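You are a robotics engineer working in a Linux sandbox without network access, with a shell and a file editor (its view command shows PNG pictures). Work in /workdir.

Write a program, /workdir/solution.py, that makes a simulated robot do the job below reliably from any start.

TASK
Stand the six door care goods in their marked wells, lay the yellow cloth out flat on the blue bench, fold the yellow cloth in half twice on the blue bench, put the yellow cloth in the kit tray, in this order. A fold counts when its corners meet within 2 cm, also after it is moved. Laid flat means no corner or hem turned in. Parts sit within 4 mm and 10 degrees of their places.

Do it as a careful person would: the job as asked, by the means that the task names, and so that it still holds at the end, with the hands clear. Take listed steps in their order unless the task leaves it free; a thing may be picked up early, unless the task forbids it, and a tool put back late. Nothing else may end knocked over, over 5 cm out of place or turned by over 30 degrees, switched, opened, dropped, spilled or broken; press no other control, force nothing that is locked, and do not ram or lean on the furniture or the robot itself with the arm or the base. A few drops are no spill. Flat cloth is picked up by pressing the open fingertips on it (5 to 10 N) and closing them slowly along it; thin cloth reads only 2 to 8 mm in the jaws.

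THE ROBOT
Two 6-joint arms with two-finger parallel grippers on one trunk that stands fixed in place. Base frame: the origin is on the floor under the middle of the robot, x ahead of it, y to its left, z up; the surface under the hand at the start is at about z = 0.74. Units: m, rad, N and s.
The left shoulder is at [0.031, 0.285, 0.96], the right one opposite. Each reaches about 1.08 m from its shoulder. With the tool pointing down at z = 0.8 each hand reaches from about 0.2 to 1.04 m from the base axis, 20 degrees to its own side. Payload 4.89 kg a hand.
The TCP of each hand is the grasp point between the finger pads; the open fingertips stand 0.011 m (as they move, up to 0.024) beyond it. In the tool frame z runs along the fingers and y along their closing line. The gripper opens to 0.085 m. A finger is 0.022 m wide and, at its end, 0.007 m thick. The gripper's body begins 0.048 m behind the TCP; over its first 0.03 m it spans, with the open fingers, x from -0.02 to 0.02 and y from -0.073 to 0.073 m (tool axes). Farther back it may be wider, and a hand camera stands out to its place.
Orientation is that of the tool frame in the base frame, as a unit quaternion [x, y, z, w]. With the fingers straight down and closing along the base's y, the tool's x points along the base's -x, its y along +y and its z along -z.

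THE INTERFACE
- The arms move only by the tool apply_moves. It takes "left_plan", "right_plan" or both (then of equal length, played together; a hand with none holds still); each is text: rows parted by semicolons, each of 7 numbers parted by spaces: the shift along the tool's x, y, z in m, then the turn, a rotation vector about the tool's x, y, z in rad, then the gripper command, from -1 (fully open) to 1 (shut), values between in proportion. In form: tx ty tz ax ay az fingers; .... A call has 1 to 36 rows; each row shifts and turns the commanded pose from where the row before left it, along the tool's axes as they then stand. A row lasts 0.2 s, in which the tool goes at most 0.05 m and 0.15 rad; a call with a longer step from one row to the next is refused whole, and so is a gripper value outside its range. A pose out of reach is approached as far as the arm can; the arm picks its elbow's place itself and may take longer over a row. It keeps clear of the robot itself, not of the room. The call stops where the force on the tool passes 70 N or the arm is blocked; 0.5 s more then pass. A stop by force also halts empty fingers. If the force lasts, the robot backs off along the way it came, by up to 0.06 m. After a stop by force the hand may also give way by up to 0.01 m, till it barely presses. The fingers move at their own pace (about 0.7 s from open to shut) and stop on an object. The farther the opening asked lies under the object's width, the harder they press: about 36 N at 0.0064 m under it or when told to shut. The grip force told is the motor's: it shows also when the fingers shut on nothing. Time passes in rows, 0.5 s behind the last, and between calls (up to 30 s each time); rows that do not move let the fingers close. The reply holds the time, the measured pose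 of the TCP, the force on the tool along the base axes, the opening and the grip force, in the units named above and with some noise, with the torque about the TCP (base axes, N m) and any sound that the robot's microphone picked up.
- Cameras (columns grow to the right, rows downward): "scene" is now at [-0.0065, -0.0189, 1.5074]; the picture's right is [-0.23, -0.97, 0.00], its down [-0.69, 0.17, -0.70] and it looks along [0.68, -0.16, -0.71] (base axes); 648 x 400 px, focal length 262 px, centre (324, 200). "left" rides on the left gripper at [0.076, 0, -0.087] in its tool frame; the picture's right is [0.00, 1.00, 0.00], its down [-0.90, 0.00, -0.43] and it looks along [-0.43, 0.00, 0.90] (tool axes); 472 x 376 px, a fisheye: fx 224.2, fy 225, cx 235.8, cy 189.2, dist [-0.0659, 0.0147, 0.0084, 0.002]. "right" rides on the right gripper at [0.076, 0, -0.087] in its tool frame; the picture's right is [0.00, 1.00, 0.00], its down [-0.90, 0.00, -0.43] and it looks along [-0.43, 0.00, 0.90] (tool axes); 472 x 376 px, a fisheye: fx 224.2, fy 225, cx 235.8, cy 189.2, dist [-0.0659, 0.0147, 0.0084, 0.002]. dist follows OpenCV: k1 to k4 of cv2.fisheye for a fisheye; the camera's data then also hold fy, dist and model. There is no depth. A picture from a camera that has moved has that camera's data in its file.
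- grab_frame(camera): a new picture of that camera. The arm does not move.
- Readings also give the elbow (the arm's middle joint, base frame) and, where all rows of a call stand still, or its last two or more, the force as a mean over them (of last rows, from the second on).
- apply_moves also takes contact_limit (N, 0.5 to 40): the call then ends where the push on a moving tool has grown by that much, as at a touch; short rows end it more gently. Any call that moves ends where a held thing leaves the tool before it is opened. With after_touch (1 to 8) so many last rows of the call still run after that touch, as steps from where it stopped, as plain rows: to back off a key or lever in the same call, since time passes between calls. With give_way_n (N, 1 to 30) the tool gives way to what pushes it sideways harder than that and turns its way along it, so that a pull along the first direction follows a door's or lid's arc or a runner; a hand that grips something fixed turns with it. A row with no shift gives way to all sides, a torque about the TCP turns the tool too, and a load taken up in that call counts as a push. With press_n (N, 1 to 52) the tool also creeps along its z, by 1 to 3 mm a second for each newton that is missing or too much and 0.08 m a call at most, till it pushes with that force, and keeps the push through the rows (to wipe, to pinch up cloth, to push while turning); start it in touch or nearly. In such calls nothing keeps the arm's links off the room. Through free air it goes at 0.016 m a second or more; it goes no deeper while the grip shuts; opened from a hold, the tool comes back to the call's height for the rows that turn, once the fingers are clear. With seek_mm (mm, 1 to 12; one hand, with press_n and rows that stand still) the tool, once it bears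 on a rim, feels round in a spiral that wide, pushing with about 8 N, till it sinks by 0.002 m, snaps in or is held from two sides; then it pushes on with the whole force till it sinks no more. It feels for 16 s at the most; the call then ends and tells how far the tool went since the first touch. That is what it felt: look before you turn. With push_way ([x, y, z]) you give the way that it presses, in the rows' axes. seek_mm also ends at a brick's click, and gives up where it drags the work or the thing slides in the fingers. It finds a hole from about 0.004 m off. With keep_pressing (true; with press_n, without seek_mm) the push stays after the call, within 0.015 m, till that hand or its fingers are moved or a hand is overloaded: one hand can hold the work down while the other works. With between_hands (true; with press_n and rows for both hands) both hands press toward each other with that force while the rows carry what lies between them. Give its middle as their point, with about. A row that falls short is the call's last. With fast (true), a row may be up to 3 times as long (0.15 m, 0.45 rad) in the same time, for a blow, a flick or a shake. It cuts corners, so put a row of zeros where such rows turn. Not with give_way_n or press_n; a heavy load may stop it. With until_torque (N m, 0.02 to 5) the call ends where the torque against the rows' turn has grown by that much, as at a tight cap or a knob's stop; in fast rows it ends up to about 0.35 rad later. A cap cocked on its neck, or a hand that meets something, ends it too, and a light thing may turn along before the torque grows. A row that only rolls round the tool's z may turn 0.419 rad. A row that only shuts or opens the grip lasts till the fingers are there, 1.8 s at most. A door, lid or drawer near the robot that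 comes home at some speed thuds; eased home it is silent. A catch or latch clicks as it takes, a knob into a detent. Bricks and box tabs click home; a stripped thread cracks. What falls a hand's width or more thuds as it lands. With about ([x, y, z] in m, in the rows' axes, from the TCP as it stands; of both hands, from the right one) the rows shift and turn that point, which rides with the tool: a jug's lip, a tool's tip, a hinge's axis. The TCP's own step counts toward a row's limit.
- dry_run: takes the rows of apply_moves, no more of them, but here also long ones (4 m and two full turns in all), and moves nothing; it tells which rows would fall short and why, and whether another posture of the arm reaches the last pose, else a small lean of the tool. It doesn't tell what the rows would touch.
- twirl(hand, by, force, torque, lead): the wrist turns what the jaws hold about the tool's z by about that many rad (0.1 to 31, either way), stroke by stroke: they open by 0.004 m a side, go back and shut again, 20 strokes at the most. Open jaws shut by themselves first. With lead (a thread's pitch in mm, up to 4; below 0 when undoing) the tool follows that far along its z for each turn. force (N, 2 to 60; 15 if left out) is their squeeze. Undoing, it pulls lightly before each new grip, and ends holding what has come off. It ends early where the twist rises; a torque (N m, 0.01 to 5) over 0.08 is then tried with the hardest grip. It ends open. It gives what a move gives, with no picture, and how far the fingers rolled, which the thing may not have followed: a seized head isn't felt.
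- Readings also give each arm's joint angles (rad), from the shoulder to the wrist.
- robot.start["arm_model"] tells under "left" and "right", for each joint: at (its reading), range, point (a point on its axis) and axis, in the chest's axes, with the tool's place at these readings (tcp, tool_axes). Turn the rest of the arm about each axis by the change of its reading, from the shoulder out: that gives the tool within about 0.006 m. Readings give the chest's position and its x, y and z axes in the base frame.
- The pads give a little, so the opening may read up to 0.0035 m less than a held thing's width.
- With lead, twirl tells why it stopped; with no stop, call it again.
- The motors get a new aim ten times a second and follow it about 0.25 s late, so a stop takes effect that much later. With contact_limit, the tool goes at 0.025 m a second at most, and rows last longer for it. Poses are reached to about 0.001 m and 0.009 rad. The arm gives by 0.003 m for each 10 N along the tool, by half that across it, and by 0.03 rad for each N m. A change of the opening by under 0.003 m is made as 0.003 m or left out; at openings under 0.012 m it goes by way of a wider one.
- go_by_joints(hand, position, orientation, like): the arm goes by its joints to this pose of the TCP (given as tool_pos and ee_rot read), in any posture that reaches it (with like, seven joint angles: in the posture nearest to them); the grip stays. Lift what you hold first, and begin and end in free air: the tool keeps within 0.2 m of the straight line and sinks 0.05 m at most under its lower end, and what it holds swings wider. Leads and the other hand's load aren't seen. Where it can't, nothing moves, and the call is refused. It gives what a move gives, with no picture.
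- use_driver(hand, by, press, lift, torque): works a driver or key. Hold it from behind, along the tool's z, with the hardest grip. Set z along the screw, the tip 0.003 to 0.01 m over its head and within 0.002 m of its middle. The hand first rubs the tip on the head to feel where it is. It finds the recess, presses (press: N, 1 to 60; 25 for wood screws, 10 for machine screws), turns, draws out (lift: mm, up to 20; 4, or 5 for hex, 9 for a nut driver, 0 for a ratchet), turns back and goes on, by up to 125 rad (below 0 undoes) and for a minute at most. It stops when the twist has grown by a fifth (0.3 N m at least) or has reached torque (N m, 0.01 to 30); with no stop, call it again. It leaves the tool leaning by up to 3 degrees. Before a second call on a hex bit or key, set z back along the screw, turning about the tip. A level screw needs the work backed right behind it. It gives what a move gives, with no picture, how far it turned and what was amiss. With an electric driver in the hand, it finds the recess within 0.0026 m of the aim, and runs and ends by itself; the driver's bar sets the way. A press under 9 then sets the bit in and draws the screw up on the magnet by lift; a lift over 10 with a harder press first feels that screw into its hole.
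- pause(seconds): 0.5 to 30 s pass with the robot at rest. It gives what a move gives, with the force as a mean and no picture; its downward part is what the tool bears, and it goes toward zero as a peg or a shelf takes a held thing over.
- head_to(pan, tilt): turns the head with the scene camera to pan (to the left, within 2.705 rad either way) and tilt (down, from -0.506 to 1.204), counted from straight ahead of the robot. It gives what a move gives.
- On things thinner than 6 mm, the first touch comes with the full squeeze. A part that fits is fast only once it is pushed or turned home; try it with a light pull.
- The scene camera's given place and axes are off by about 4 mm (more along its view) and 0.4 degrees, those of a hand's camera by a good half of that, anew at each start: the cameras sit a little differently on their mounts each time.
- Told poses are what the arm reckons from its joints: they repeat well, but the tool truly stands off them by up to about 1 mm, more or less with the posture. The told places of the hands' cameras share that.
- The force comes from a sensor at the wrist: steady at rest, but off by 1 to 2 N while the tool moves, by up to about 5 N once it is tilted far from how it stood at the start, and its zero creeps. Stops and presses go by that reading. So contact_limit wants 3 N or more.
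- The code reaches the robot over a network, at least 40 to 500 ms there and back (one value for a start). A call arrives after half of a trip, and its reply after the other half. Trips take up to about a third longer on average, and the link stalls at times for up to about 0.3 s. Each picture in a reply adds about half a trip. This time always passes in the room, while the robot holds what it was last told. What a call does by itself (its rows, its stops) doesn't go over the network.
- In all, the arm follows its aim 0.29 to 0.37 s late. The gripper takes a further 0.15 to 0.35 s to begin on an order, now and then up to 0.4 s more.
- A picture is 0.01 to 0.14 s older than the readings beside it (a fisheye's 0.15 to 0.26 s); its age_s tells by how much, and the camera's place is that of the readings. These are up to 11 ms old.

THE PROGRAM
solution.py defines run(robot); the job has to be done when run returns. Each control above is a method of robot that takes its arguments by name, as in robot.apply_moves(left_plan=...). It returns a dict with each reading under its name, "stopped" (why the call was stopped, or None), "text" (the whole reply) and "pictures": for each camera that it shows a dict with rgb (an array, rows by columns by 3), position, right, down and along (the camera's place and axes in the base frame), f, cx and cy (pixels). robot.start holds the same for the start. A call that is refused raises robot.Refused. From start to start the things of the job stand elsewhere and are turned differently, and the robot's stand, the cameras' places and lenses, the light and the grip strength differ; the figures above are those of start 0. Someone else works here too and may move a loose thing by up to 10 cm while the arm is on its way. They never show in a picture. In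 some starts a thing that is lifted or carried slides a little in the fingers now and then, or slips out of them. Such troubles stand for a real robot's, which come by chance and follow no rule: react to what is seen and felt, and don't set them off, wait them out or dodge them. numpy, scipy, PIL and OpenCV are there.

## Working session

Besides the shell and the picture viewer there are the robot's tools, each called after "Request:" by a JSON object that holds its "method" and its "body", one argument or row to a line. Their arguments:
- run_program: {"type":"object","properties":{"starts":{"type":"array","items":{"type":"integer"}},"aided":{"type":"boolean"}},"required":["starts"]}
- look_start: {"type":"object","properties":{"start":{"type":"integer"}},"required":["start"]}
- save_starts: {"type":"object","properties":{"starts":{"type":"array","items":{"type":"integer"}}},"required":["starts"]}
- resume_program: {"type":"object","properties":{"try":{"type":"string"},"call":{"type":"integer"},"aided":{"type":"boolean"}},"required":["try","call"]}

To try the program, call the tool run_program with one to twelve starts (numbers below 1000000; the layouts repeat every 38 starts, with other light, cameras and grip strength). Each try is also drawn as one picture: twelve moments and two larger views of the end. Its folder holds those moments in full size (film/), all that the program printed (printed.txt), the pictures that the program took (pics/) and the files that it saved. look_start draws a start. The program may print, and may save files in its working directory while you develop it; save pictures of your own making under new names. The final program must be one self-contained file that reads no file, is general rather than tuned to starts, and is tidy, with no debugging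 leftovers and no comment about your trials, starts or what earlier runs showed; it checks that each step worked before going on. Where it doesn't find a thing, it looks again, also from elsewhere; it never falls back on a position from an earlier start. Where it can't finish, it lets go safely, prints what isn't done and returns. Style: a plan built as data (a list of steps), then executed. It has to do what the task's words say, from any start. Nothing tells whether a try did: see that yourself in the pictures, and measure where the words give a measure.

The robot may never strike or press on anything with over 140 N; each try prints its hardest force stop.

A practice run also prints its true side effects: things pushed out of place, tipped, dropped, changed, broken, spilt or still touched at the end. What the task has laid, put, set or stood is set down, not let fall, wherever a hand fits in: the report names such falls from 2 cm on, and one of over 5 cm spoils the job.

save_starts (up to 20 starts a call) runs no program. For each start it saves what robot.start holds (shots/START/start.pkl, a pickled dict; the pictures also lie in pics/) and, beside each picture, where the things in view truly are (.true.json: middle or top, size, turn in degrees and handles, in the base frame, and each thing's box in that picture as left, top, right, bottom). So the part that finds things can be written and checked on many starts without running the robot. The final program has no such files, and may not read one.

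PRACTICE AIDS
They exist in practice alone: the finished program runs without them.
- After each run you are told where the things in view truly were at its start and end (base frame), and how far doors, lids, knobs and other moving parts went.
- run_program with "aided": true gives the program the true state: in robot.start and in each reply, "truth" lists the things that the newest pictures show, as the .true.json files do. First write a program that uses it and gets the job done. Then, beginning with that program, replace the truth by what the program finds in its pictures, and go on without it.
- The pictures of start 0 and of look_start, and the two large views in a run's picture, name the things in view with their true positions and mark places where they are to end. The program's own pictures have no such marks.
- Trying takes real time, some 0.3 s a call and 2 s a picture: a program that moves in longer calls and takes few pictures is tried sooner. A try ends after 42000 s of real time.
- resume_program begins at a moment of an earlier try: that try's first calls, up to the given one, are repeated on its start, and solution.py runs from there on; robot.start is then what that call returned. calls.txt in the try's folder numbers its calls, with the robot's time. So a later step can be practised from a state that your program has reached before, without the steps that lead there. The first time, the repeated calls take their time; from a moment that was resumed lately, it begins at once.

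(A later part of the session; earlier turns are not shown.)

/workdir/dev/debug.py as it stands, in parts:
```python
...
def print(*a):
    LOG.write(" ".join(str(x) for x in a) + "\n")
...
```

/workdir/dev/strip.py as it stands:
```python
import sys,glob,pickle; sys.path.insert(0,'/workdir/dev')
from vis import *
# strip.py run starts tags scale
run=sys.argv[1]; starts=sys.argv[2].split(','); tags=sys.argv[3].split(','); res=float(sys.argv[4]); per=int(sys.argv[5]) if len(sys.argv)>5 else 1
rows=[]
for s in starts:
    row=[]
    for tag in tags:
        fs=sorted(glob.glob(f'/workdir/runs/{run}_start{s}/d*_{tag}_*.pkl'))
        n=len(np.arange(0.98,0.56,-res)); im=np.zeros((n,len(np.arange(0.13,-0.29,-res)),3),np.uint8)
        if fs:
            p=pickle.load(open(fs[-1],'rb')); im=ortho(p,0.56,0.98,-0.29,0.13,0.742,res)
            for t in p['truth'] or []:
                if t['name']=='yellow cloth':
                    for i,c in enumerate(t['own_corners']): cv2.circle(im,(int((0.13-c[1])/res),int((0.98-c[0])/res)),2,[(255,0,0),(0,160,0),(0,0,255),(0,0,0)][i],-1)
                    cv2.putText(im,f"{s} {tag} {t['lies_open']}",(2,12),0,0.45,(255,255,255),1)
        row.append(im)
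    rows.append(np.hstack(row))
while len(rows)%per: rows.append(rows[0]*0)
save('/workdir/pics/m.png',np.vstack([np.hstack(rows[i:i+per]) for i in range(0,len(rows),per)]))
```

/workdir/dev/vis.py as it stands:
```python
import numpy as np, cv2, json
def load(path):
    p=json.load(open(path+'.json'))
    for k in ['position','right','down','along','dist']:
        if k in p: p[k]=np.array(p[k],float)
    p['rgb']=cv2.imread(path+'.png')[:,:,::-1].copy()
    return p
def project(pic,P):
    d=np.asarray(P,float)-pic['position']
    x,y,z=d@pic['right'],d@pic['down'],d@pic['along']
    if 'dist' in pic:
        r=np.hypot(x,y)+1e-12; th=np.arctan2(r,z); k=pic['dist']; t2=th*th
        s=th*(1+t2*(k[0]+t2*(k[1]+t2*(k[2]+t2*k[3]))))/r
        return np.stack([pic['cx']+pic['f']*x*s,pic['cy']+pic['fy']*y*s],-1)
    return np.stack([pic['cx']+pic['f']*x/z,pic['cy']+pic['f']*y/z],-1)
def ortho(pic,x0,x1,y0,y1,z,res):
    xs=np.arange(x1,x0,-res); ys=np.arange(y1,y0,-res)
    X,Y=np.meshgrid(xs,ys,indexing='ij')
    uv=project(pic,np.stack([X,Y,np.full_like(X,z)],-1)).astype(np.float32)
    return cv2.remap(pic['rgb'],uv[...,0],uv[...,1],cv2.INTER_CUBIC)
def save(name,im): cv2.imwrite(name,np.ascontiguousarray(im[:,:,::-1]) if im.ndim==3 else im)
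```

Request:
{"method": "run_program", "body": {
  "starts": [2,4,5,8,10,12,13,21,27,31,34,36],
  "aided": true
}}

```text
start 2: the program ran to its end; ended at 216 s after 82 calls; force stops 0; side effects: none; picture: runs/013_start2/film.png
truly, at the start (base frame, m): white wax stick middle [0.797, 0.242, 0.767], turned -97.0 degrees; beige wax stick middle [0.739, 0.277, 0.767], turned 25.0 degrees; red wax stick middle [0.671, 0.471, 0.767], turned -143.0 degrees; brown wax stick middle [0.745, 0.168, 0.767], turned -6.0 degrees; door oil bottle middle [0.844, 0.196, 0.78], turned -95.0 degrees; green wax tin middle [0.771, 0.427, 0.757], turned 77.0 degrees; yellow cloth middle [0.795, -0.069, 0.755], its own corners [[0.709, -0.049, 0.741], [0.695, -0.117, 0.749], [0.876, -0.064, 0.741], [0.849, 0.038, 0.748]], 32% lying open; blue bench top [0.84, -0.08, 0.74], turned -90.0 degrees; kit tray top [0.762, -0.33, 0.746], turned -90.0 degrees; kit tray middle [0.795, -0.33, 0.755], turned -90.0 degrees
truly, at the end (base frame, m): white wax stick middle [0.797, 0.242, 0.767], turned -97.0 degrees; beige wax stick middle [0.739, 0.277, 0.767], turned 25.0 degrees; red wax stick middle [0.671, 0.471, 0.767], turned -143.0 degrees; brown wax stick middle [0.745, 0.168, 0.767], turned -6.0 degrees; door oil bottle middle [0.844, 0.196, 0.78], turned -95.0 degrees; green wax tin middle [0.771, 0.427, 0.757], turned 77.0 degrees; yellow cloth middle [0.772, -0.337, 0.75], its own corners [[0.843, -0.392, 0.751], [0.826, -0.399, 0.746], [0.832, -0.395, 0.747], [0.837, -0.389, 0.766]], 27% lying open; blue bench top [0.84, -0.08, 0.74], turned -90.0 degrees; kit tray top [0.76, -0.331, 0.746], turned -91.0 degrees; kit tray middle [0.793, -0.331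, 0.755], turned -91.0 degrees; care kit leaflet middle [0.99, 0.298, 0.873], turned -89.0 degrees

start 4: the program ran to its end; ended at 206 s after 71 calls; force stops 0; side effects: none; picture: runs/013_start4/film.png
truly, at the start (base frame, m): white wax stick middle [0.82, 0.347, 0.767], turned -83.0 degrees; beige wax stick middle [0.751, 0.383, 0.767], turned -8.0 degrees; red wax stick middle [0.736, 0.305, 0.767], turned -149.0 degrees; brown wax stick middle [0.804, 0.265, 0.767], turned -114.0 degrees; door oil bottle middle [0.752, 0.456, 0.78], turned 20.0 degrees; green wax tin middle [0.677, 0.27, 0.757], turned 14.0 degrees; yellow cloth middle [0.811, -0.033, 0.755], its own corners [[0.724, 0.029, 0.741], [0.707, -0.053, 0.749], [0.887, -0.078, 0.741], [0.89, 0.059, 0.741]], 36% lying open; blue bench top [0.84, -0.08, 0.74], turned -90.0 degrees; kit tray top [0.762, -0.33, 0.746], turned -90.0 degrees; care kit leaflet middle [0.954, 0.301, 0.873], turned -91.0 degrees; kit tray middle [0.795, -0.33, 0.755], turned -90.0 degrees
truly, at the end (base frame, m): white wax stick middle [0.82, 0.347, 0.767], turned -83.0 degrees; beige wax stick middle [0.751, 0.383, 0.767], turned -8.0 degrees; red wax stick middle [0.736, 0.305, 0.767], turned -149.0 degrees; brown wax stick middle [0.804, 0.265, 0.767], turned -114.0 degrees; door oil bottle middle [0.752, 0.456, 0.78], turned 20.0 degrees; green wax tin middle [0.677, 0.27, 0.757], turned 14.0 degrees; yellow cloth middle [0.779, -0.286, 0.762], its own corners [[0.827, -0.213, 0.741], [0.755, -0.186, 0.757], [0.84, -0.401, 0.747], [0.845, -0.383, 0.749]], 31% lying open; blue bench top [0.84, -0.08, 0.74], turned -90.0 degrees; kit tray top [0.762, -0.329, 0.746], turned -91.0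 degrees; kit tray middle [0.795, -0.329, 0.755], turned -91.0 degrees; care kit leaflet middle [0.954, 0.301, 0.873], turned -91.0 degrees

start 5: the program ran to its end; ended at 207 s after 82 calls; force stops 0; side effects: none; picture: runs/013_start5/film.png
truly, at the start (base frame, m): white wax stick middle [0.793, 0.209, 0.767], turned -104.0 degrees; beige wax stick middle [0.789, 0.348, 0.767], turned -106.0 degrees; red wax stick middle [0.678, 0.265, 0.767], turned 48.0 degrees; brown wax stick middle [0.823, 0.45, 0.767], turned -98.0 degrees; door oil bottle middle [0.838, 0.254, 0.78], turned 2.0 degrees; green wax tin middle [0.717, 0.356, 0.757], turned -126.0 degrees; yellow cloth middle [0.799, -0.073, 0.757], its own corners [[0.697, -0.037, 0.741], [0.706, -0.121, 0.749], [0.876, -0.061, 0.741], [0.825, 0.031, 0.741]], 30% lying open; blue bench top [0.84, -0.08, 0.74], turned -90.0 degrees; kit tray top [0.762, -0.33, 0.746], turned -90.0 degrees; kit tray middle [0.795, -0.33, 0.755], turned -90.0 degrees
truly, at the end (base frame, m): white wax stick middle [0.793, 0.209, 0.767], turned -104.0 degrees; beige wax stick middle [0.789, 0.348, 0.767], turned -106.0 degrees; red wax stick middle [0.678, 0.265, 0.767], turned 48.0 degrees; brown wax stick middle [0.823, 0.45, 0.767], turned -98.0 degrees; door oil bottle middle [0.838, 0.254, 0.78], turned 2.0 degrees; green wax tin middle [0.717, 0.356, 0.757], turned -126.0 degrees; yellow cloth middle [0.757, -0.327, 0.751], its own corners [[0.843, -0.39, 0.747], [0.799, -0.407, 0.753], [0.832, -0.374, 0.747], [0.815, -0.39, 0.748]], 27% lying open; blue bench top [0.84, -0.08, 0.74], turned -90.0 degrees; kit tray top [0.762, -0.331, 0.746], turned -91.0 degrees; kit tray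 middle [0.795, -0.332, 0.755], turned -91.0 degrees; care kit leaflet middle [0.986, 0.307, 0.873], turned -88.0 degrees

start 8: the program ran to its end; ended at 192 s after 71 calls; force stops 0; side effects: none; picture: runs/013_start8/film.png
truly, at the start (base frame, m): white wax stick middle [0.834, 0.462, 0.767], turned 29.0 degrees; beige wax stick middle [0.702, 0.337, 0.767], turned -79.0 degrees; red wax stick middle [0.672, 0.289, 0.767], turned 105.0 degrees; brown wax stick middle [0.823, 0.19, 0.767], turned 12.0 degrees; door oil bottle middle [0.8, 0.385, 0.78], turned -54.0 degrees; green wax tin middle [0.725, 0.161, 0.757], turned -67.0 degrees; yellow cloth middle [0.853, -0.085, 0.758], its own corners [[0.762, -0.021, 0.748], [0.752, -0.105, 0.745], [0.945, -0.111, 0.741], [0.87, -0.01, 0.745]], 30% lying open; blue bench top [0.84, -0.08, 0.74], turned -90.0 degrees; kit tray top [0.762, -0.33, 0.746], turned -90.0 degrees; care kit leaflet middle [0.985, 0.295, 0.873], turned -92.0 degrees; kit tray middle [0.795, -0.33, 0.755], turned -90.0 degrees
truly, at the end (base frame, m): white wax stick middle [0.834, 0.462, 0.767], turned 29.0 degrees; beige wax stick middle [0.702, 0.337, 0.767], turned -79.0 degrees; red wax stick middle [0.672, 0.289, 0.767], turned 105.0 degrees; brown wax stick middle [0.823, 0.19, 0.767], turned 12.0 degrees; door oil bottle middle [0.8, 0.385, 0.78], turned -54.0 degrees; green wax tin middle [0.725, 0.161, 0.757], turned -67.0 degrees; yellow cloth middle [0.759, -0.313, 0.756], its own corners [[0.852, -0.279, 0.76], [0.809, -0.288, 0.747], [0.773, -0.382, 0.759], [0.825, -0.401, 0.747]], 29% lying open; blue bench top [0.84, -0.08, 0.74], turned -90.0 degrees; kit tray top [0.763, -0.331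, 0.746], turned -91.0 degrees; kit tray middle [0.796, -0.331, 0.755], turned -91.0 degrees; care kit leaflet middle [0.985, 0.295, 0.873], turned -92.0 degrees

start 10: the program ran to its end; ended at 179 s after 71 calls; force stops 0; side effects: none; picture: runs/013_start10/film.png
truly, at the start (base frame, m): white wax stick middle [0.806, 0.315, 0.767], turned 145.0 degrees; beige wax stick middle [0.769, 0.24, 0.767], turned -91.0 degrees; red wax stick middle [0.794, 0.16, 0.767], turned -28.0 degrees; brown wax stick middle [0.762, 0.352, 0.767], turned 165.0 degrees; door oil bottle middle [0.703, 0.177, 0.78], turned -31.0 degrees; green wax tin middle [0.731, 0.41, 0.757], turned 13.0 degrees; yellow cloth middle [0.808, -0.048, 0.755], its own corners [[0.723, 0.003, 0.741], [0.705, -0.078, 0.751], [0.885, -0.07, 0.741], [0.923, 0.024, 0.741]], 31% lying open; blue bench top [0.84, -0.08, 0.74], turned -90.0 degrees; kit tray top [0.762, -0.33, 0.746], turned -90.0 degrees; kit tray middle [0.795, -0.33, 0.755], turned -90.0 degrees; care kit leaflet middle [0.987, 0.3, 0.873], turned -90.0 degrees
truly, at the end (base frame, m): white wax stick middle [0.806, 0.315, 0.767], turned 145.0 degrees; beige wax stick middle [0.769, 0.24, 0.767], turned -91.0 degrees; red wax stick middle [0.794, 0.16, 0.767], turned -28.0 degrees; brown wax stick middle [0.762, 0.352, 0.767], turned 165.0 degrees; door oil bottle middle [0.703, 0.177, 0.78], turned -31.0 degrees; green wax tin middle [0.731, 0.41, 0.757], turned 13.0 degrees; yellow cloth middle [0.765, -0.325, 0.751], its own corners [[0.842, -0.385, 0.747], [0.843, -0.373, 0.747], [0.83, -0.396, 0.748], [0.837, -0.39, 0.748]], 26% lying open; blue bench top [0.84, -0.08, 0.74], turned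 -90.0 degrees; kit tray top [0.762, -0.331, 0.746], turned -91.0 degrees; kit tray middle [0.795, -0.332, 0.755], turned -91.0 degrees; care kit leaflet middle [0.987, 0.3, 0.873], turned -90.0 degrees

start 12: the program ran to its end; ended at 225 s after 82 calls; force stops 0; side effects: none; picture: runs/013_start12/film.png
truly, at the start (base frame, m): white wax stick middle [0.758, 0.427, 0.767], turned -10.0 degrees; beige wax stick middle [0.708, 0.171, 0.767], turned 99.0 degrees; red wax stick middle [0.846, 0.144, 0.767], turned -57.0 degrees; brown wax stick middle [0.829, 0.437, 0.767], turned -154.0 degrees; door oil bottle middle [0.848, 0.195, 0.78], turned -13.0 degrees; green wax tin middle [0.711, 0.279, 0.757], turned -48.0 degrees; yellow cloth middle [0.838, -0.074, 0.755], its own corners [[0.781, -0.032, 0.741], [0.746, -0.087, 0.75], [0.926, -0.108, 0.741], [0.862, 0.012, 0.741]], 27% lying open; blue bench top [0.84, -0.08, 0.74], turned -90.0 degrees; kit tray top [0.762, -0.33, 0.746], turned -90.0 degrees; kit tray middle [0.795, -0.33, 0.755], turned -90.0 degrees
truly, at the end (base frame, m): white wax stick middle [0.758, 0.427, 0.767], turned -10.0 degrees; beige wax stick middle [0.708, 0.171, 0.767], turned 99.0 degrees; red wax stick middle [0.846, 0.144, 0.767], turned -57.0 degrees; brown wax stick middle [0.829, 0.437, 0.767], turned -154.0 degrees; door oil bottle middle [0.848, 0.195, 0.78], turned -13.0 degrees; green wax tin middle [0.711, 0.279, 0.757], turned -48.0 degrees; yellow cloth middle [0.778, -0.317, 0.757], its own corners [[0.826, -0.321, 0.747], [0.829, -0.311, 0.748], [0.801, -0.388, 0.75], [0.833, -0.392, 0.747]], 26% lying open; blue bench top [0.84, -0.08, 0.74], turned -90.0 degrees; kit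 tray top [0.761, -0.331, 0.746], turned -91.0 degrees; kit tray middle [0.794, -0.332, 0.755], turned -91.0 degrees; care kit leaflet middle [0.987, 0.3, 0.873], turned -90.0 degrees

start 13: the program ran to its end; ended at 181 s after 71 calls; force stops 0; side effects: none; picture: runs/013_start13/film.png
truly, at the start (base frame, m): white wax stick middle [0.761, 0.402, 0.767], turned 139.0 degrees; beige wax stick middle [0.81, 0.428, 0.767], turned 87.0 degrees; red wax stick middle [0.682, 0.432, 0.767], turned 37.0 degrees; brown wax stick middle [0.777, 0.187, 0.767], turned -73.0 degrees; door oil bottle middle [0.68, 0.171, 0.78], turned -125.0 degrees; green wax tin middle [0.81, 0.283, 0.757], turned -81.0 degrees; yellow cloth middle [0.832, -0.074, 0.758], its own corners [[0.752, -0.033, 0.741], [0.743, -0.12, 0.75], [0.918, -0.076, 0.741], [0.824, -0.001, 0.741]], 26% lying open; blue bench top [0.84, -0.08, 0.74], turned -90.0 degrees; kit tray top [0.762, -0.33, 0.746], turned -90.0 degrees; kit tray middle [0.795, -0.33, 0.755], turned -90.0 degrees
truly, at the end (base frame, m): white wax stick middle [0.761, 0.402, 0.767], turned 139.0 degrees; beige wax stick middle [0.81, 0.428, 0.767], turned 87.0 degrees; red wax stick middle [0.682, 0.432, 0.767], turned 37.0 degrees; brown wax stick middle [0.777, 0.187, 0.767], turned -73.0 degrees; door oil bottle middle [0.68, 0.171, 0.78], turned -125.0 degrees; green wax tin middle [0.81, 0.283, 0.757], turned -81.0 degrees; yellow cloth middle [0.762, -0.309, 0.755], its own corners [[0.853, -0.297, 0.747], [0.853, -0.308, 0.747], [0.817, -0.416, 0.747], [0.82, -0.406, 0.749]], 31% lying open; blue bench top [0.84, -0.08, 0.74], turned -90.0 degrees; kit tray top [0.762, -0.332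, 0.746], turned -91.0 degrees; kit tray middle [0.795, -0.333, 0.755], turned -91.0 degrees; care kit leaflet middle [0.988, 0.305, 0.873], turned -89.0 degrees

start 21: the program ran to its end; ended at 19 s after 10 calls; force stops 0; side effects: none; picture: runs/013_start21/film.png
truly, at the start (base frame, m): white wax stick middle [0.797, 0.252, 0.767], turned -62.0 degrees; beige wax stick middle [0.763, 0.301, 0.767], turned 130.0 degrees; red wax stick middle [0.709, 0.142, 0.767], turned 124.0 degrees; brown wax stick middle [0.818, 0.4, 0.767], turned -175.0 degrees; door oil bottle middle [0.663, 0.226, 0.78], turned 128.0 degrees; green wax tin middle [0.833, 0.324, 0.757], turned 124.0 degrees; yellow cloth middle [0.898, -0.076, 0.756], its own corners [[0.82, 0.005, 0.741], [0.789, -0.06, 0.75], [0.973, -0.118, 0.741], [0.972, -0.004, 0.747]], 32% lying open; blue bench top [0.84, -0.08, 0.74], turned -90.0 degrees; kit tray top [0.762, -0.33, 0.746], turned -90.0 degrees; kit tray middle [0.795, -0.33, 0.755], turned -90.0 degrees
truly, at the end (base frame, m): white wax stick middle [0.797, 0.252, 0.767], turned -62.0 degrees; beige wax stick middle [0.763, 0.301, 0.767], turned 130.0 degrees; red wax stick middle [0.709, 0.142, 0.767], turned 124.0 degrees; door oil bottle middle [0.663, 0.226, 0.78], turned 128.0 degrees; green wax tin middle [0.833, 0.324, 0.757], turned 124.0 degrees; yellow cloth middle [0.898, -0.076, 0.756], its own corners [[0.82, 0.005, 0.741], [0.789, -0.06, 0.75], [0.973, -0.118, 0.741], [0.972, -0.004, 0.747]], 32% lying open; blue bench top [0.84, -0.08, 0.74], turned -90.0 degrees; kit tray top [0.761, -0.426, 0.746], turned -89.0 degrees; care kit leaflet middle [0.991, 0.288, 0.873], turned -91.0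 degrees; kit tray middle [0.794, -0.426, 0.755], turned -89.0 degrees

start 27: the program ran to its end; ended at 69 s after 26 calls; force stops 0; side effects: polishing cloth is still touched; picture: runs/013_start27/film.png
truly, at the start (base frame, m): white wax stick middle [0.811, 0.25, 0.767], turned -149.0 degrees; beige wax stick middle [0.669, 0.294, 0.767], turned -56.0 degrees; red wax stick middle [0.661, 0.146, 0.767], turned -128.0 degrees; brown wax stick middle [0.736, 0.448, 0.767], turned -40.0 degrees; door oil bottle middle [0.822, 0.178, 0.78], turned 3.0 degrees; green wax tin middle [0.727, 0.149, 0.757], turned -30.0 degrees; yellow cloth middle [0.847, -0.071, 0.757], its own corners [[0.784, 0.017, 0.741], [0.748, -0.043, 0.748], [0.925, -0.131, 0.742], [0.91, -0.011, 0.741]], 30% lying open; blue bench top [0.84, -0.08, 0.74], turned -90.0 degrees; kit tray top [0.762, -0.33, 0.746], turned -90.0 degrees; care kit leaflet middle [0.985, 0.299, 0.873], turned -91.0 degrees; kit tray middle [0.795, -0.33, 0.755], turned -90.0 degrees
truly, at the end (base frame, m): white wax stick middle [0.811, 0.25, 0.767], turned -149.0 degrees; beige wax stick middle [0.669, 0.294, 0.767], turned -56.0 degrees; red wax stick middle [0.661, 0.146, 0.767], turned -128.0 degrees; brown wax stick middle [0.736, 0.448, 0.767], turned -40.0 degrees; door oil bottle middle [0.822, 0.178, 0.78], turned 3.0 degrees; green wax tin middle [0.727, 0.149, 0.757], turned -30.0 degrees; yellow cloth middle [0.699, -0.244, 0.913], its own corners [[0.7, -0.205, 0.764], [0.698, -0.288, 0.803], [0.708, -0.259, 0.985], [0.702, -0.234, 0.868]], 12% lying open; blue bench top [0.84, -0.08, 0.74], turned -90.0 degrees; kit tray top [0.762, -0.427, 0.746], turned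 -89.0 degrees; kit tray middle [0.795, -0.426, 0.755], turned -89.0 degrees; care kit leaflet middle [0.985, 0.299, 0.873], turned -91.0 degrees

start 31: the program ran to its end; ended at 197 s after 82 calls; force stops 0; side effects: none; picture: runs/013_start31/film.png
truly, at the start (base frame, m): white wax stick middle [0.758, 0.448, 0.767], turned 41.0 degrees; beige wax stick middle [0.775, 0.409, 0.767], turned -103.0 degrees; red wax stick middle [0.719, 0.202, 0.767], turned -3.0 degrees; brown wax stick middle [0.855, 0.272, 0.767], turned -145.0 degrees; door oil bottle middle [0.721, 0.34, 0.78], turned 164.0 degrees; green wax tin middle [0.755, 0.135, 0.757], turned 110.0 degrees; yellow cloth middle [0.811, -0.044, 0.757], its own corners [[0.753, 0.03, 0.741], [0.703, -0.043, 0.749], [0.891, -0.089, 0.741], [0.907, 0.017, 0.741]], 30% lying open; blue bench top [0.84, -0.08, 0.74], turned -90.0 degrees; kit tray top [0.762, -0.33, 0.746], turned -90.0 degrees; care kit leaflet middle [0.987, 0.3, 0.873], turned -90.0 degrees; kit tray middle [0.795, -0.33, 0.755], turned -90.0 degrees
truly, at the end (base frame, m): white wax stick middle [0.758, 0.448, 0.767], turned 41.0 degrees; beige wax stick middle [0.775, 0.409, 0.767], turned -103.0 degrees; red wax stick middle [0.719, 0.202, 0.767], turned -3.0 degrees; brown wax stick middle [0.855, 0.272, 0.767], turned -145.0 degrees; door oil bottle middle [0.721, 0.34, 0.78], turned 164.0 degrees; green wax tin middle [0.755, 0.135, 0.757], turned 110.0 degrees; yellow cloth middle [0.749, -0.315, 0.752], its own corners [[0.843, -0.393, 0.747], [0.796, -0.394, 0.747], [0.786, -0.367, 0.747], [0.846, -0.358, 0.748]], 30% lying open; blue bench top [0.84, -0.08, 0.74], turned -90.0 degrees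; kit tray top [0.761, -0.328, 0.746], turned -91.0 degrees; kit tray middle [0.794, -0.329, 0.755], turned -91.0 degrees; care kit leaflet middle [0.987, 0.3, 0.873], turned -90.0 degrees

start 34: the program ran to its end; ended at 190 s after 71 calls; force stops 0; side effects: none; picture: runs/013_start34/film.png
truly, at the start (base frame, m): white wax stick middle [0.85, 0.197, 0.767], turned -69.0 degrees; beige wax stick middle [0.775, 0.277, 0.767], turned -51.0 degrees; red wax stick middle [0.781, 0.346, 0.767], turned 54.0 degrees; brown wax stick middle [0.834, 0.407, 0.767], turned -148.0 degrees; door oil bottle middle [0.793, 0.48, 0.78], turned -118.0 degrees; green wax tin middle [0.7, 0.231, 0.757], turned 163.0 degrees; yellow cloth middle [0.838, -0.032, 0.758], its own corners [[0.741, 0.013, 0.746], [0.749, -0.064, 0.756], [0.927, -0.053, 0.741], [0.854, 0.054, 0.741]], 27% lying open; blue bench top [0.84, -0.08, 0.74], turned -90.0 degrees; kit tray top [0.762, -0.33, 0.746], turned -90.0 degrees; kit tray middle [0.795, -0.33, 0.755], turned -90.0 degrees
truly, at the end (base frame, m): white wax stick middle [0.85, 0.197, 0.767], turned -69.0 degrees; beige wax stick middle [0.775, 0.277, 0.767], turned -51.0 degrees; red wax stick middle [0.781, 0.346, 0.767], turned 54.0 degrees; brown wax stick middle [0.834, 0.407, 0.767], turned -148.0 degrees; door oil bottle middle [0.793, 0.48, 0.78], turned -118.0 degrees; green wax tin middle [0.7, 0.231, 0.757], turned 163.0 degrees; yellow cloth middle [0.766, -0.325, 0.752], its own corners [[0.828, -0.329, 0.746], [0.818, -0.329, 0.748], [0.826, -0.413, 0.748], [0.819, -0.423, 0.747]], 29% lying open; blue bench top [0.84, -0.08, 0.74], turned -90.0 degrees; kit tray top [0.763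, -0.332, 0.746], turned -91.0 degrees; kit tray middle [0.796, -0.332, 0.755], turned -91.0 degrees; care kit leaflet middle [0.987, 0.3, 0.873], turned -90.0 degrees

start 36: the program ran to its end; ended at 41 s after 15 calls; force stops 0; side effects: polishing cloth is still touched; picture: runs/013_start36/film.png
truly, at the start (base frame, m): white wax stick middle [0.725, 0.39, 0.767], turned 84.0 degrees; beige wax stick middle [0.661, 0.415, 0.767], turned -130.0 degrees; red wax stick middle [0.844, 0.344, 0.767], turned -139.0 degrees; brown wax stick middle [0.7, 0.229, 0.767], turned -139.0 degrees; door oil bottle middle [0.786, 0.442, 0.78], turned 154.0 degrees; green wax tin middle [0.768, 0.329, 0.757], turned -34.0 degrees; yellow cloth middle [0.875, -0.027, 0.755], its own corners [[0.805, 0.032, 0.741], [0.779, -0.057, 0.75], [0.972, -0.076, 0.741], [0.909, 0.049, 0.742]], 29% lying open; blue bench top [0.84, -0.08, 0.74], turned -90.0 degrees; kit tray top [0.762, -0.33, 0.746], turned -90.0 degrees; kit tray middle [0.795, -0.33, 0.755], turned -90.0 degrees
truly, at the end (base frame, m): white wax stick middle [0.725, 0.39, 0.767], turned 84.0 degrees; beige wax stick middle [0.661, 0.415, 0.767], turned -130.0 degrees; red wax stick middle [0.844, 0.344, 0.767], turned -139.0 degrees; brown wax stick middle [0.7, 0.229, 0.767], turned -139.0 degrees; door oil bottle middle [0.786, 0.442, 0.78], turned 154.0 degrees; green wax tin middle [0.768, 0.329, 0.757], turned -34.0 degrees; yellow cloth middle [0.8, -0.221, 0.917], its own corners [[0.834, -0.249, 0.841], [0.795, -0.244, 1.041], [0.801, -0.28, 0.864], [0.794, -0.148, 0.741]], 15% lying open; blue bench top [0.84, -0.08, 0.74], turned -90.0 degrees; kit tray top [0.762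, -0.428, 0.746], turned -89.0 degrees; kit tray middle [0.795, -0.427, 0.755], turned -89.0 degrees; care kit leaflet middle [0.987, 0.3, 0.873], turned -90.0 degrees
```

```bash
cd /workdir; cat > dev/rep.py <<'EOF'
import sys,glob,re,numpy as np
# rep.py RUN : corner gaps per stage
for d in sorted(glob.glob(f'/workdir/runs/{sys.argv[1]}_start*'),key=lambda d:int(d.split('start')[-1])):
    out=[]
    for l in open(d+'/log.txt'):
        if l.startswith('VARIANT'): out.append(l.strip()[8:])
        m=re.match(r'CLOTH (\S+) (\[\[.*\]\]) (\S+) (\S+)',l)
        if m:
            t=m[1]; K=np.array(eval(m[2])); D=lambda i,j:np.linalg.norm(K[i]-K[j])*1000
            if t.startswith('fold1'):
                a=min([(D(0,3),D(1,2)),(D(0,1),D(3,2))],key=max); out.append(f"{t}:{a[0]:.0f},{a[1]:.0f}")
            elif t.startswith('fold2') or t.startswith('end'):
                out.append(f"{t}:{max(D(i,j) for i in range(4) for j in range(4)):.0f}/{max(np.linalg.norm(K[i,:2]-K[j,:2])*1000 for i in range(4) for j in range(4)):.0f}")
            elif t!='heap': out.append(f"{t}:{m[4]}")
        if l.startswith(('TROUBLE','FAILED','Traceback')): out.append('<'+l.strip()[:110]+'>')
    print(d.split('start')[-1],' '.join(out))
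EOF
python3 dev/rep.py 013; python3 dev/strip.py 013 2,4,5,8,10,12,13,31,34,27 one,two,flat,fold1,fold2 0.0026 2
```

```text
2 0 0.015 0.045 one:0.47 two:0.7 twob:0.7 flat:0.83 fold1:24,29 fold2:38/38 end:25/18
4 1 0.028 0.045 one:0.76 two:0.97 flat:0.97 fold1:4,4 fold2:92/90 end:231/231
5 2 0.015 0.055 one:0.79 two:0.87 twob:0.87 flat:0.88 fold1:28,35 fold2:43/42 end:48/47
8 3 0.028 0.055 one:0.73 two:0.89 flat:0.89 fold1:15,22 fold2:122/122 end:130/130
10 4 0.015 0.045 one:0.74 two:0.97 flat:0.97 fold1:10,18 fold2:28/28 end:26/26
12 5 0.028 0.045 one:0.54 two:0.83 twob:0.83 flat:0.85 fold1:7,57 fold2:69/69 end:82/82
13 6 0.015 0.055 one:0.83 two:0.91 flat:0.91 fold1:40,21 fold2:120/120 end:124/124
21 7 0.028 0.055 <TROUBLE heap a hand fell short of its aim> <FAILED a hand fell short of its aim>
27 8 0.015 0.045 one:0.53 <TROUBLE one a hand has no cloth> <FAILED a hand has no cloth> one:0.12
31 9 0.028 0.045 one:0.59 two:0.95 twob:0.95 flat:0.88 fold1:27,30 fold2:45/45 end:63/63
34 10 0.015 0.055 one:0.8 two:0.89 flat:0.89 fold1:10,24 fold2:112/112 end:94/94
36 11 0.028 0.055 <TROUBLE heap a hand has no cloth> <FAILED a hand has no cloth>
```

View /workdir/pics/m.png

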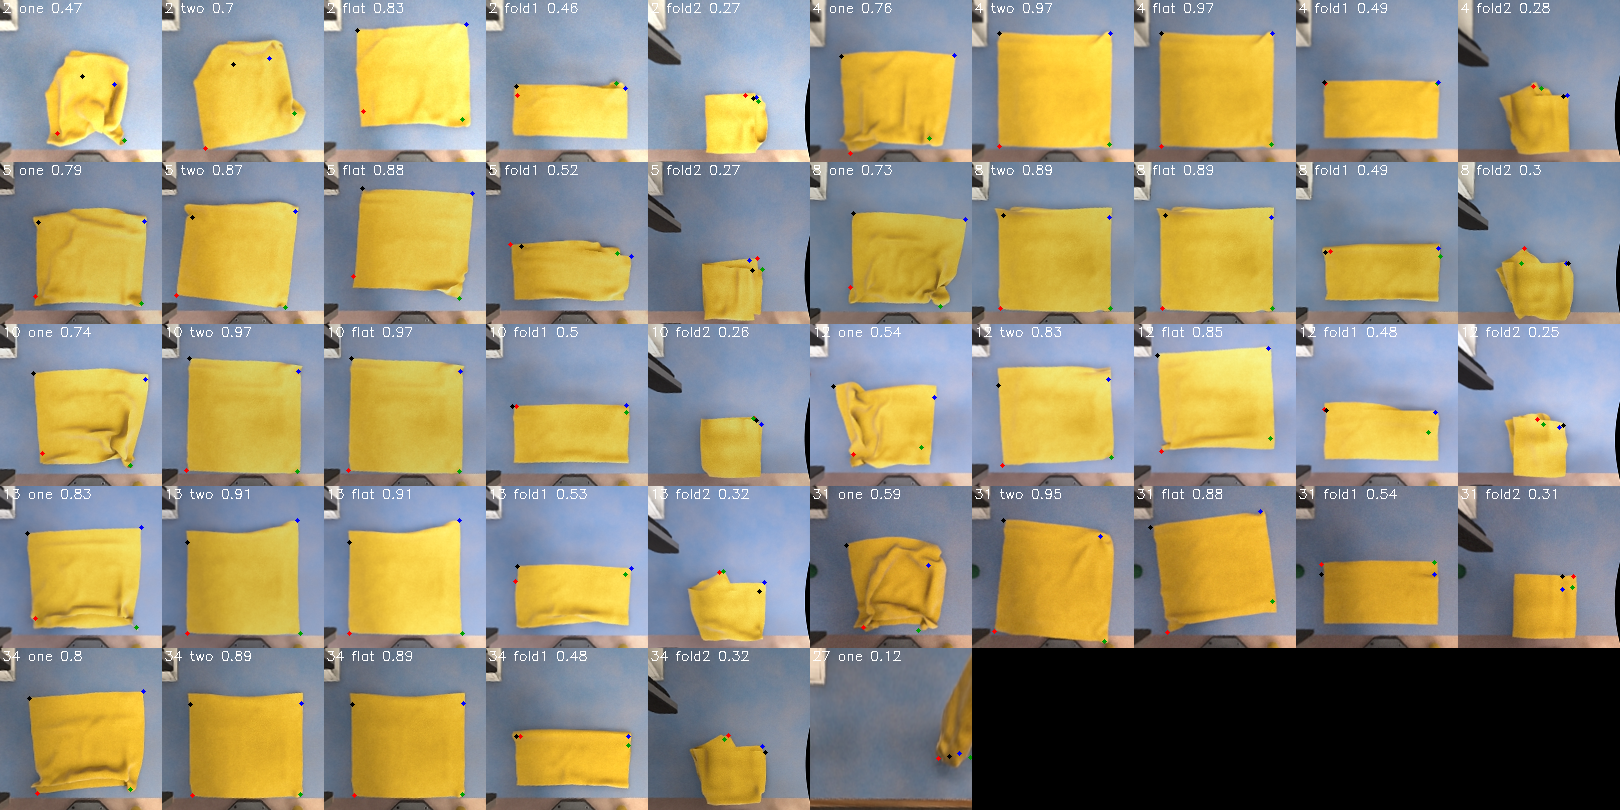

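```bash
cd /workdir; for s in 2 4 5 8 10 12 13 31 34; do echo -n "$s: "; sed -n '/== fold1/,/== fold2/p' runs/013_start$s/log.txt | grep "t=" | sed -n '5,6p;9p' | sed -E 's/.*t=([0-9.]+) l [^e]*e[0-9.]+ w=([0-9.]+) g=([0-9.]+) F=(\[[^]]*\]).* w=([0-9.]+) g=([0-9.]+) F=(\[[^]]*\]).*/t\1 L \2 \3 R \5 \6 \7 |/' | tr '\n' ' '; echo; done; sed -n '/== fold1/,/== end/p' runs/013_start4/log.txt | cut -c1-210 | head -14; for s in 21 27 36; do echo; echo $s; grep "t=" runs/013_start$s/log.txt | tail -4 | cut -c1-420; done; python3 dev/strip.py 013 4,8,13,34 two,fold2,end 0.0016 2
```

```text
2: t154.6 L 0.0027 3.4 R 0.0034 3.8 [0.6, -1.0, 8.6] | t156.7 L 0.0027 3.0 R 0.0034 4.2 [-0.4, -0.6, 0.5] | t166.1 L 0.0369 0.1 R 0.0353 0.1 [1.1, 1.1, -0.2] | 
4: t140.6 L 0.0025 7.9 R 0.0025 3.4 [1.2, -1.0, 6.6] | t142.9 L 0.0025 8.1 R 0.0025 3.7 [0.0, 0.0, 0.8] | t154.4 L 0.0352 0.0 R 0.0360 0.0 [-2.9, 0.2, -0.4] | 
5: t151.6 L 0.0081 22.9 R 0.0028 39.9 [0.4, -0.2, 7.5] | t153.7 L 0.0025 39.9 R 0.0028 39.7 [-0.2, 0.6, -0.2] | t163.3 L 0.0363 0.1 R 0.0357 0.0 [-3.3, -3.6, 1.4] | 
8: t131.8 L 0.0036 8.0 R 0.0025 40.1 [-1.4, -2.0, 7.1] | t134.1 L 0.0036 8.0 R 0.0025 39.6 [-0.1, -0.5, -1.6] | t144.0 L 0.0364 0.1 R 0.0364 0.1 [-2.4, 3.0, 8.7] | 
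10: t126.5 L 0.0028 9.0 R 0.0037 8.4 [-0.6, -1.7, 8.6] | t128.5 L 0.0019 6.8 R 0.0037 8.8 [-1.2, -1.3, 0.1] | t137.9 L 0.0363 0.0 R 0.0369 0.1 [-2.2, -0.6, 2.6] | 
12: t157.4 L 0.0039 5.6 R 0.0021 22.8 [0.1, -1.3, 7.2] | t159.6 L 0.0039 5.3 R 0.0021 22.9 [0.0, -0.5, -0.9] | t169.3 L 0.0364 0.0 R 0.0348 0.0 [-0.8, -0.2, -0.3] | 
13: t120.7 L 0.0061 4.1 R 0.0115 20.4 [-0.1, -2.4, 6.9] | t122.7 L 0.0029 20.7 R 0.0115 20.6 [-0.6, -0.1, -0.9] | t132.2 L 0.0368 0.1 R 0.0371 0.0 [-0.4, 1.8, 4.3] | 
31: t144.7 L 0.0036 8.1 R 0.0021 6.6 [0.2, -1.2, 7.8] | t146.6 L 0.0036 8.5 R 0.0021 6.8 [0.1, 0.1, -0.3] | t155.8 L 0.0369 0.1 R 0.0351 0.0 [1.6, 0.5, 1.0] | 
34: t129.9 L 0.0040 3.1 R 0.0111 23.5 [0.5, -1.7, 6.6] | t132.1 L 0.0023 23.8 R 0.0111 23.7 [0.3, -0.2, -0.8] | t142.4 L 0.0357 0.0 R 0.0367 0.0 [-0.5, 2.9, 2.4] | 
== fold1
  t=123.3 l [0.6204 0.1595 0.9604] e0.8 w=0.0500 g=0.2 F=[0.2, -0.1, -0.9] r [ 0.7602 -0.0693  1.0066] e3.5 w=0.0853 g=0.0 F=[-0.2, 0.1, 0.3]   (4s)
CLOTH fold1 [[0.763, 0.054, 0.742], [0.763, -0.237, 0.741], [0.765, -0.241, 0.741], [0.766, 0.055, 0.744]] 0.748 0.49
OUTLINE area 0.512 len [0.1472 0.2974 0.1469 0.2912] blunt [0.0023 0.0043 0.0051 0.0009] waves [0.0012 0.0029 0.0015 0.0031] corners [[0.625, 0.056], [0.772, 0.056], [0.772, -0.241], [0.625, -0.235]]
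  t=127.8 l [ 0.5746 -0.0903  0.9303] e1.7 w=0.0440 g=0.0 F=[0.4, 0.4, -1.0] r [ 0.8226 -0.0937  0.9267] e3.8 w=0.0455 g=0.0 F=[-0.1, -0.4, 0.8]   (7s)
  t=130.2 l [ 0.6405 -0.0908  0.7689] e0.8 w=0.0440 g=0.1 F=[0.0, 0.5, -0.3] r [ 0.7558 -0.0925  0.7653] e3.6 w=0.0455 g=0.0 F=[0.6, -0.3, 1.4]   (6s)
  t=132.1 l [ 0.6426 -0.0915  0.7649] e4.7 w=0.0440 g=0.5 F=[-1.9, 1.1, 6.9] r [ 0.7553 -0.0923  0.7646] e4.3 w=0.0455 g=0.1 F=[1.1, -0.6, 6.6] {'press_n': 7}  (18s)
  t=140.6 l [ 0.6426 -0.0914  0.7672] e2.3 w=0.0025 g=7.9 F=[1.0, -0.9, 6.1] r [ 0.7558 -0.0925  0.7671] e2.6 w=0.0025 g=3.4 F=[1.2, -1.0, 6.6] {'press_n': 7}  (101s)
  t=142.9 l [ 0.6436 -0.0904  0.9193] e4.3 w=0.0025 g=8.1 F=[-0.6, -0.2, -0.5] r [ 0.7529 -0.0928  0.9197] e4.0 w=0.0025 g=3.7 F=[0.0, 0.0, 0.8]   (22s)
  t=146.5 l [ 0.6976 -0.0351  0.9232] e0.8 w=0.0025 g=8.2 F=[0.6, 0.4, -0.8] r [ 0.6982 -0.1466  0.9202] e3.4 w=0.0025 g=4.2 F=[0.3, -0.7, 0.3]   (39s)
  t=151.8 l [ 0.5763 -0.0337  0.7586] e0.9 w=0.0025 g=7.3 F=[-1.0, -1.2, -0.4] r [ 0.5763 -0.1456  0.7578] e1.2 w=0.0020 g=40.1 F=[0.2, 1.0, 2.8]   (61s)
  t=154.4 l [ 0.576  -0.0337  0.7588] e1.2 w=0.0352 g=0.0 F=[-1.4, -1.1, -1.3] r [ 0.5759 -0.1456  0.7586] e1.2 w=0.0360 g=0.0 F=[-2.9, 0.2, -0.4]   (22s)
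  t=156.0 l [ 0.5327 -0.0227  0.7815] e1.3 w=0.0352 g=0.1 F=[-1.0, -1.0, -0.8] r [ 0.5322 -0.1551  0.7774] e3.9 w=0.0348 g=0.2 F=[-1.6, 0.5, -2.8]   (7s)
  t=159.3 l [0.557  0.0502 0.9224] e1.0 w=0.0352 g=0.1 F=[0.3, 0.2, -0.5] r [ 0.558  -0.2306  0.9186] e3.6 w=0.0348 g=0.1 F=[0.1, 0.2, 0.6]   (5s)

21
  t=11.2 r [ 0.6629 -0.4292  0.776 ] e1.4 w=0.0296 g=0.1 F=[0.8, 0.1, -0.3]   (3s)
  t=12.6 r [ 0.6629 -0.4291  0.8701] e1.1 w=0.0296 g=0.1 F=[0.3, -0.3, -0.3]   (2s)
  t=15.8 l [0.6199 0.1599 0.9601] e0.2 w=0.0500 g=0.1 F=[-0.1, 0.4, 0.5] r [ 0.7592 -0.0696  1.01  ] e0.9 w=0.0852 g=0.1 F=[-0.2, -1.0, -0.5]   (6s)
  t=18.6 l [0.8824 0.0714 0.892 ] e16.4 w=0.0468 g=0.0 F=[0.2, -0.1, 0.1] r [ 0.7707 -0.1315  0.8892] e0.9 w=0.0448 g=0.1 F=[0.4, -0.7, -0.8]  {'left hand out of reach, approached as far as the arm can': 'row 7 (row 7: joint 3 at its end (1 is at the shoulder); short by 0.017 m and 0.035 rad)'} (5s)

27
  t=54.1 l [0.8241 0.0032 0.7622] e4.6 w=0.0446 g=2.6 F=[-1.2, 0.1, 9.4] r [ 0.7963 -0.2109  0.7633] e3.7 w=0.0457 g=1.6 F=[0.0, -1.0, 7.4] {'press_n': 7}  (15s)
  t=61.7 l [0.8239 0.0028 0.7639] e1.8 w=0.0014 g=0.4 F=[-1.7, 0.3, 7.3] r [ 0.7956 -0.2108  0.7662] e3.0 w=0.0079 g=27.1 F=[-0.7, -1.6, 7.3] {'press_n': 7}  (53s)
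  t=64.2 l [0.7011 0.0162 1.0503] e3.9 w=0.0000 g=23.0 F=[0.1, -0.1, -0.8] r [ 0.6994 -0.1957  1.0497] e4.5 w=0.0079 g=26.1 F=[0.6, -0.3, -1.7]   (18s)
  t=68.2 l [0.7015 0.0954 1.0511] e3.3 w=0.0000 g=22.5 F=[-0.1, -0.2, 0.2] r [ 0.6999 -0.2751  1.0538] e0.9 w=0.0079 g=26.4 F=[-0.4, -0.4, -0.7] {'contact_limit': 3}  (25s)

36
  t=24.5 l [0.8354 0.0566 0.7636] e6.0 w=0.0452 g=1.3 F=[-0.7, 2.1, 8.8] r [ 0.8142 -0.0546  0.7642] e6.0 w=0.0456 g=1.8 F=[-1.8, -4.4, 7.9] {'press_n': 7}  (10s)
  t=33.0 l [0.8347 0.0566 0.7657] e2.2 w=0.0020 g=2.9 F=[-2.0, -0.2, 7.8] r [ 0.8137 -0.054   0.7668] e2.7 w=0.0075 g=18.7 F=[-2.2, -0.5, 6.8] {'press_n': 7}  (107s)
  t=35.6 l [ 0.7917 -0.0338  1.078 ] e2.9 w=0.0020 g=2.9 F=[-0.9, -0.8, 0.2] r [ 0.7917 -0.1451  1.0767] e4.1 w=0.0031 g=24.5 F=[0.8, -0.5, -0.2]   (40s)
  t=40.4 l [0.792  0.0656 1.0777] e38.8 w=0.0007 g=0.0 F=[-0.9, -0.8, 0.5] r [ 0.7912 -0.2446  1.0793] e39.7 w=0.0031 g=24.8 F=[0.5, -0.3, -0.2] {'contact_limit': 3} {'stopped': 'stopped in row 3 (left hand): the held thing left the tool; the commanded pose is now the measured one'} (50s)
```

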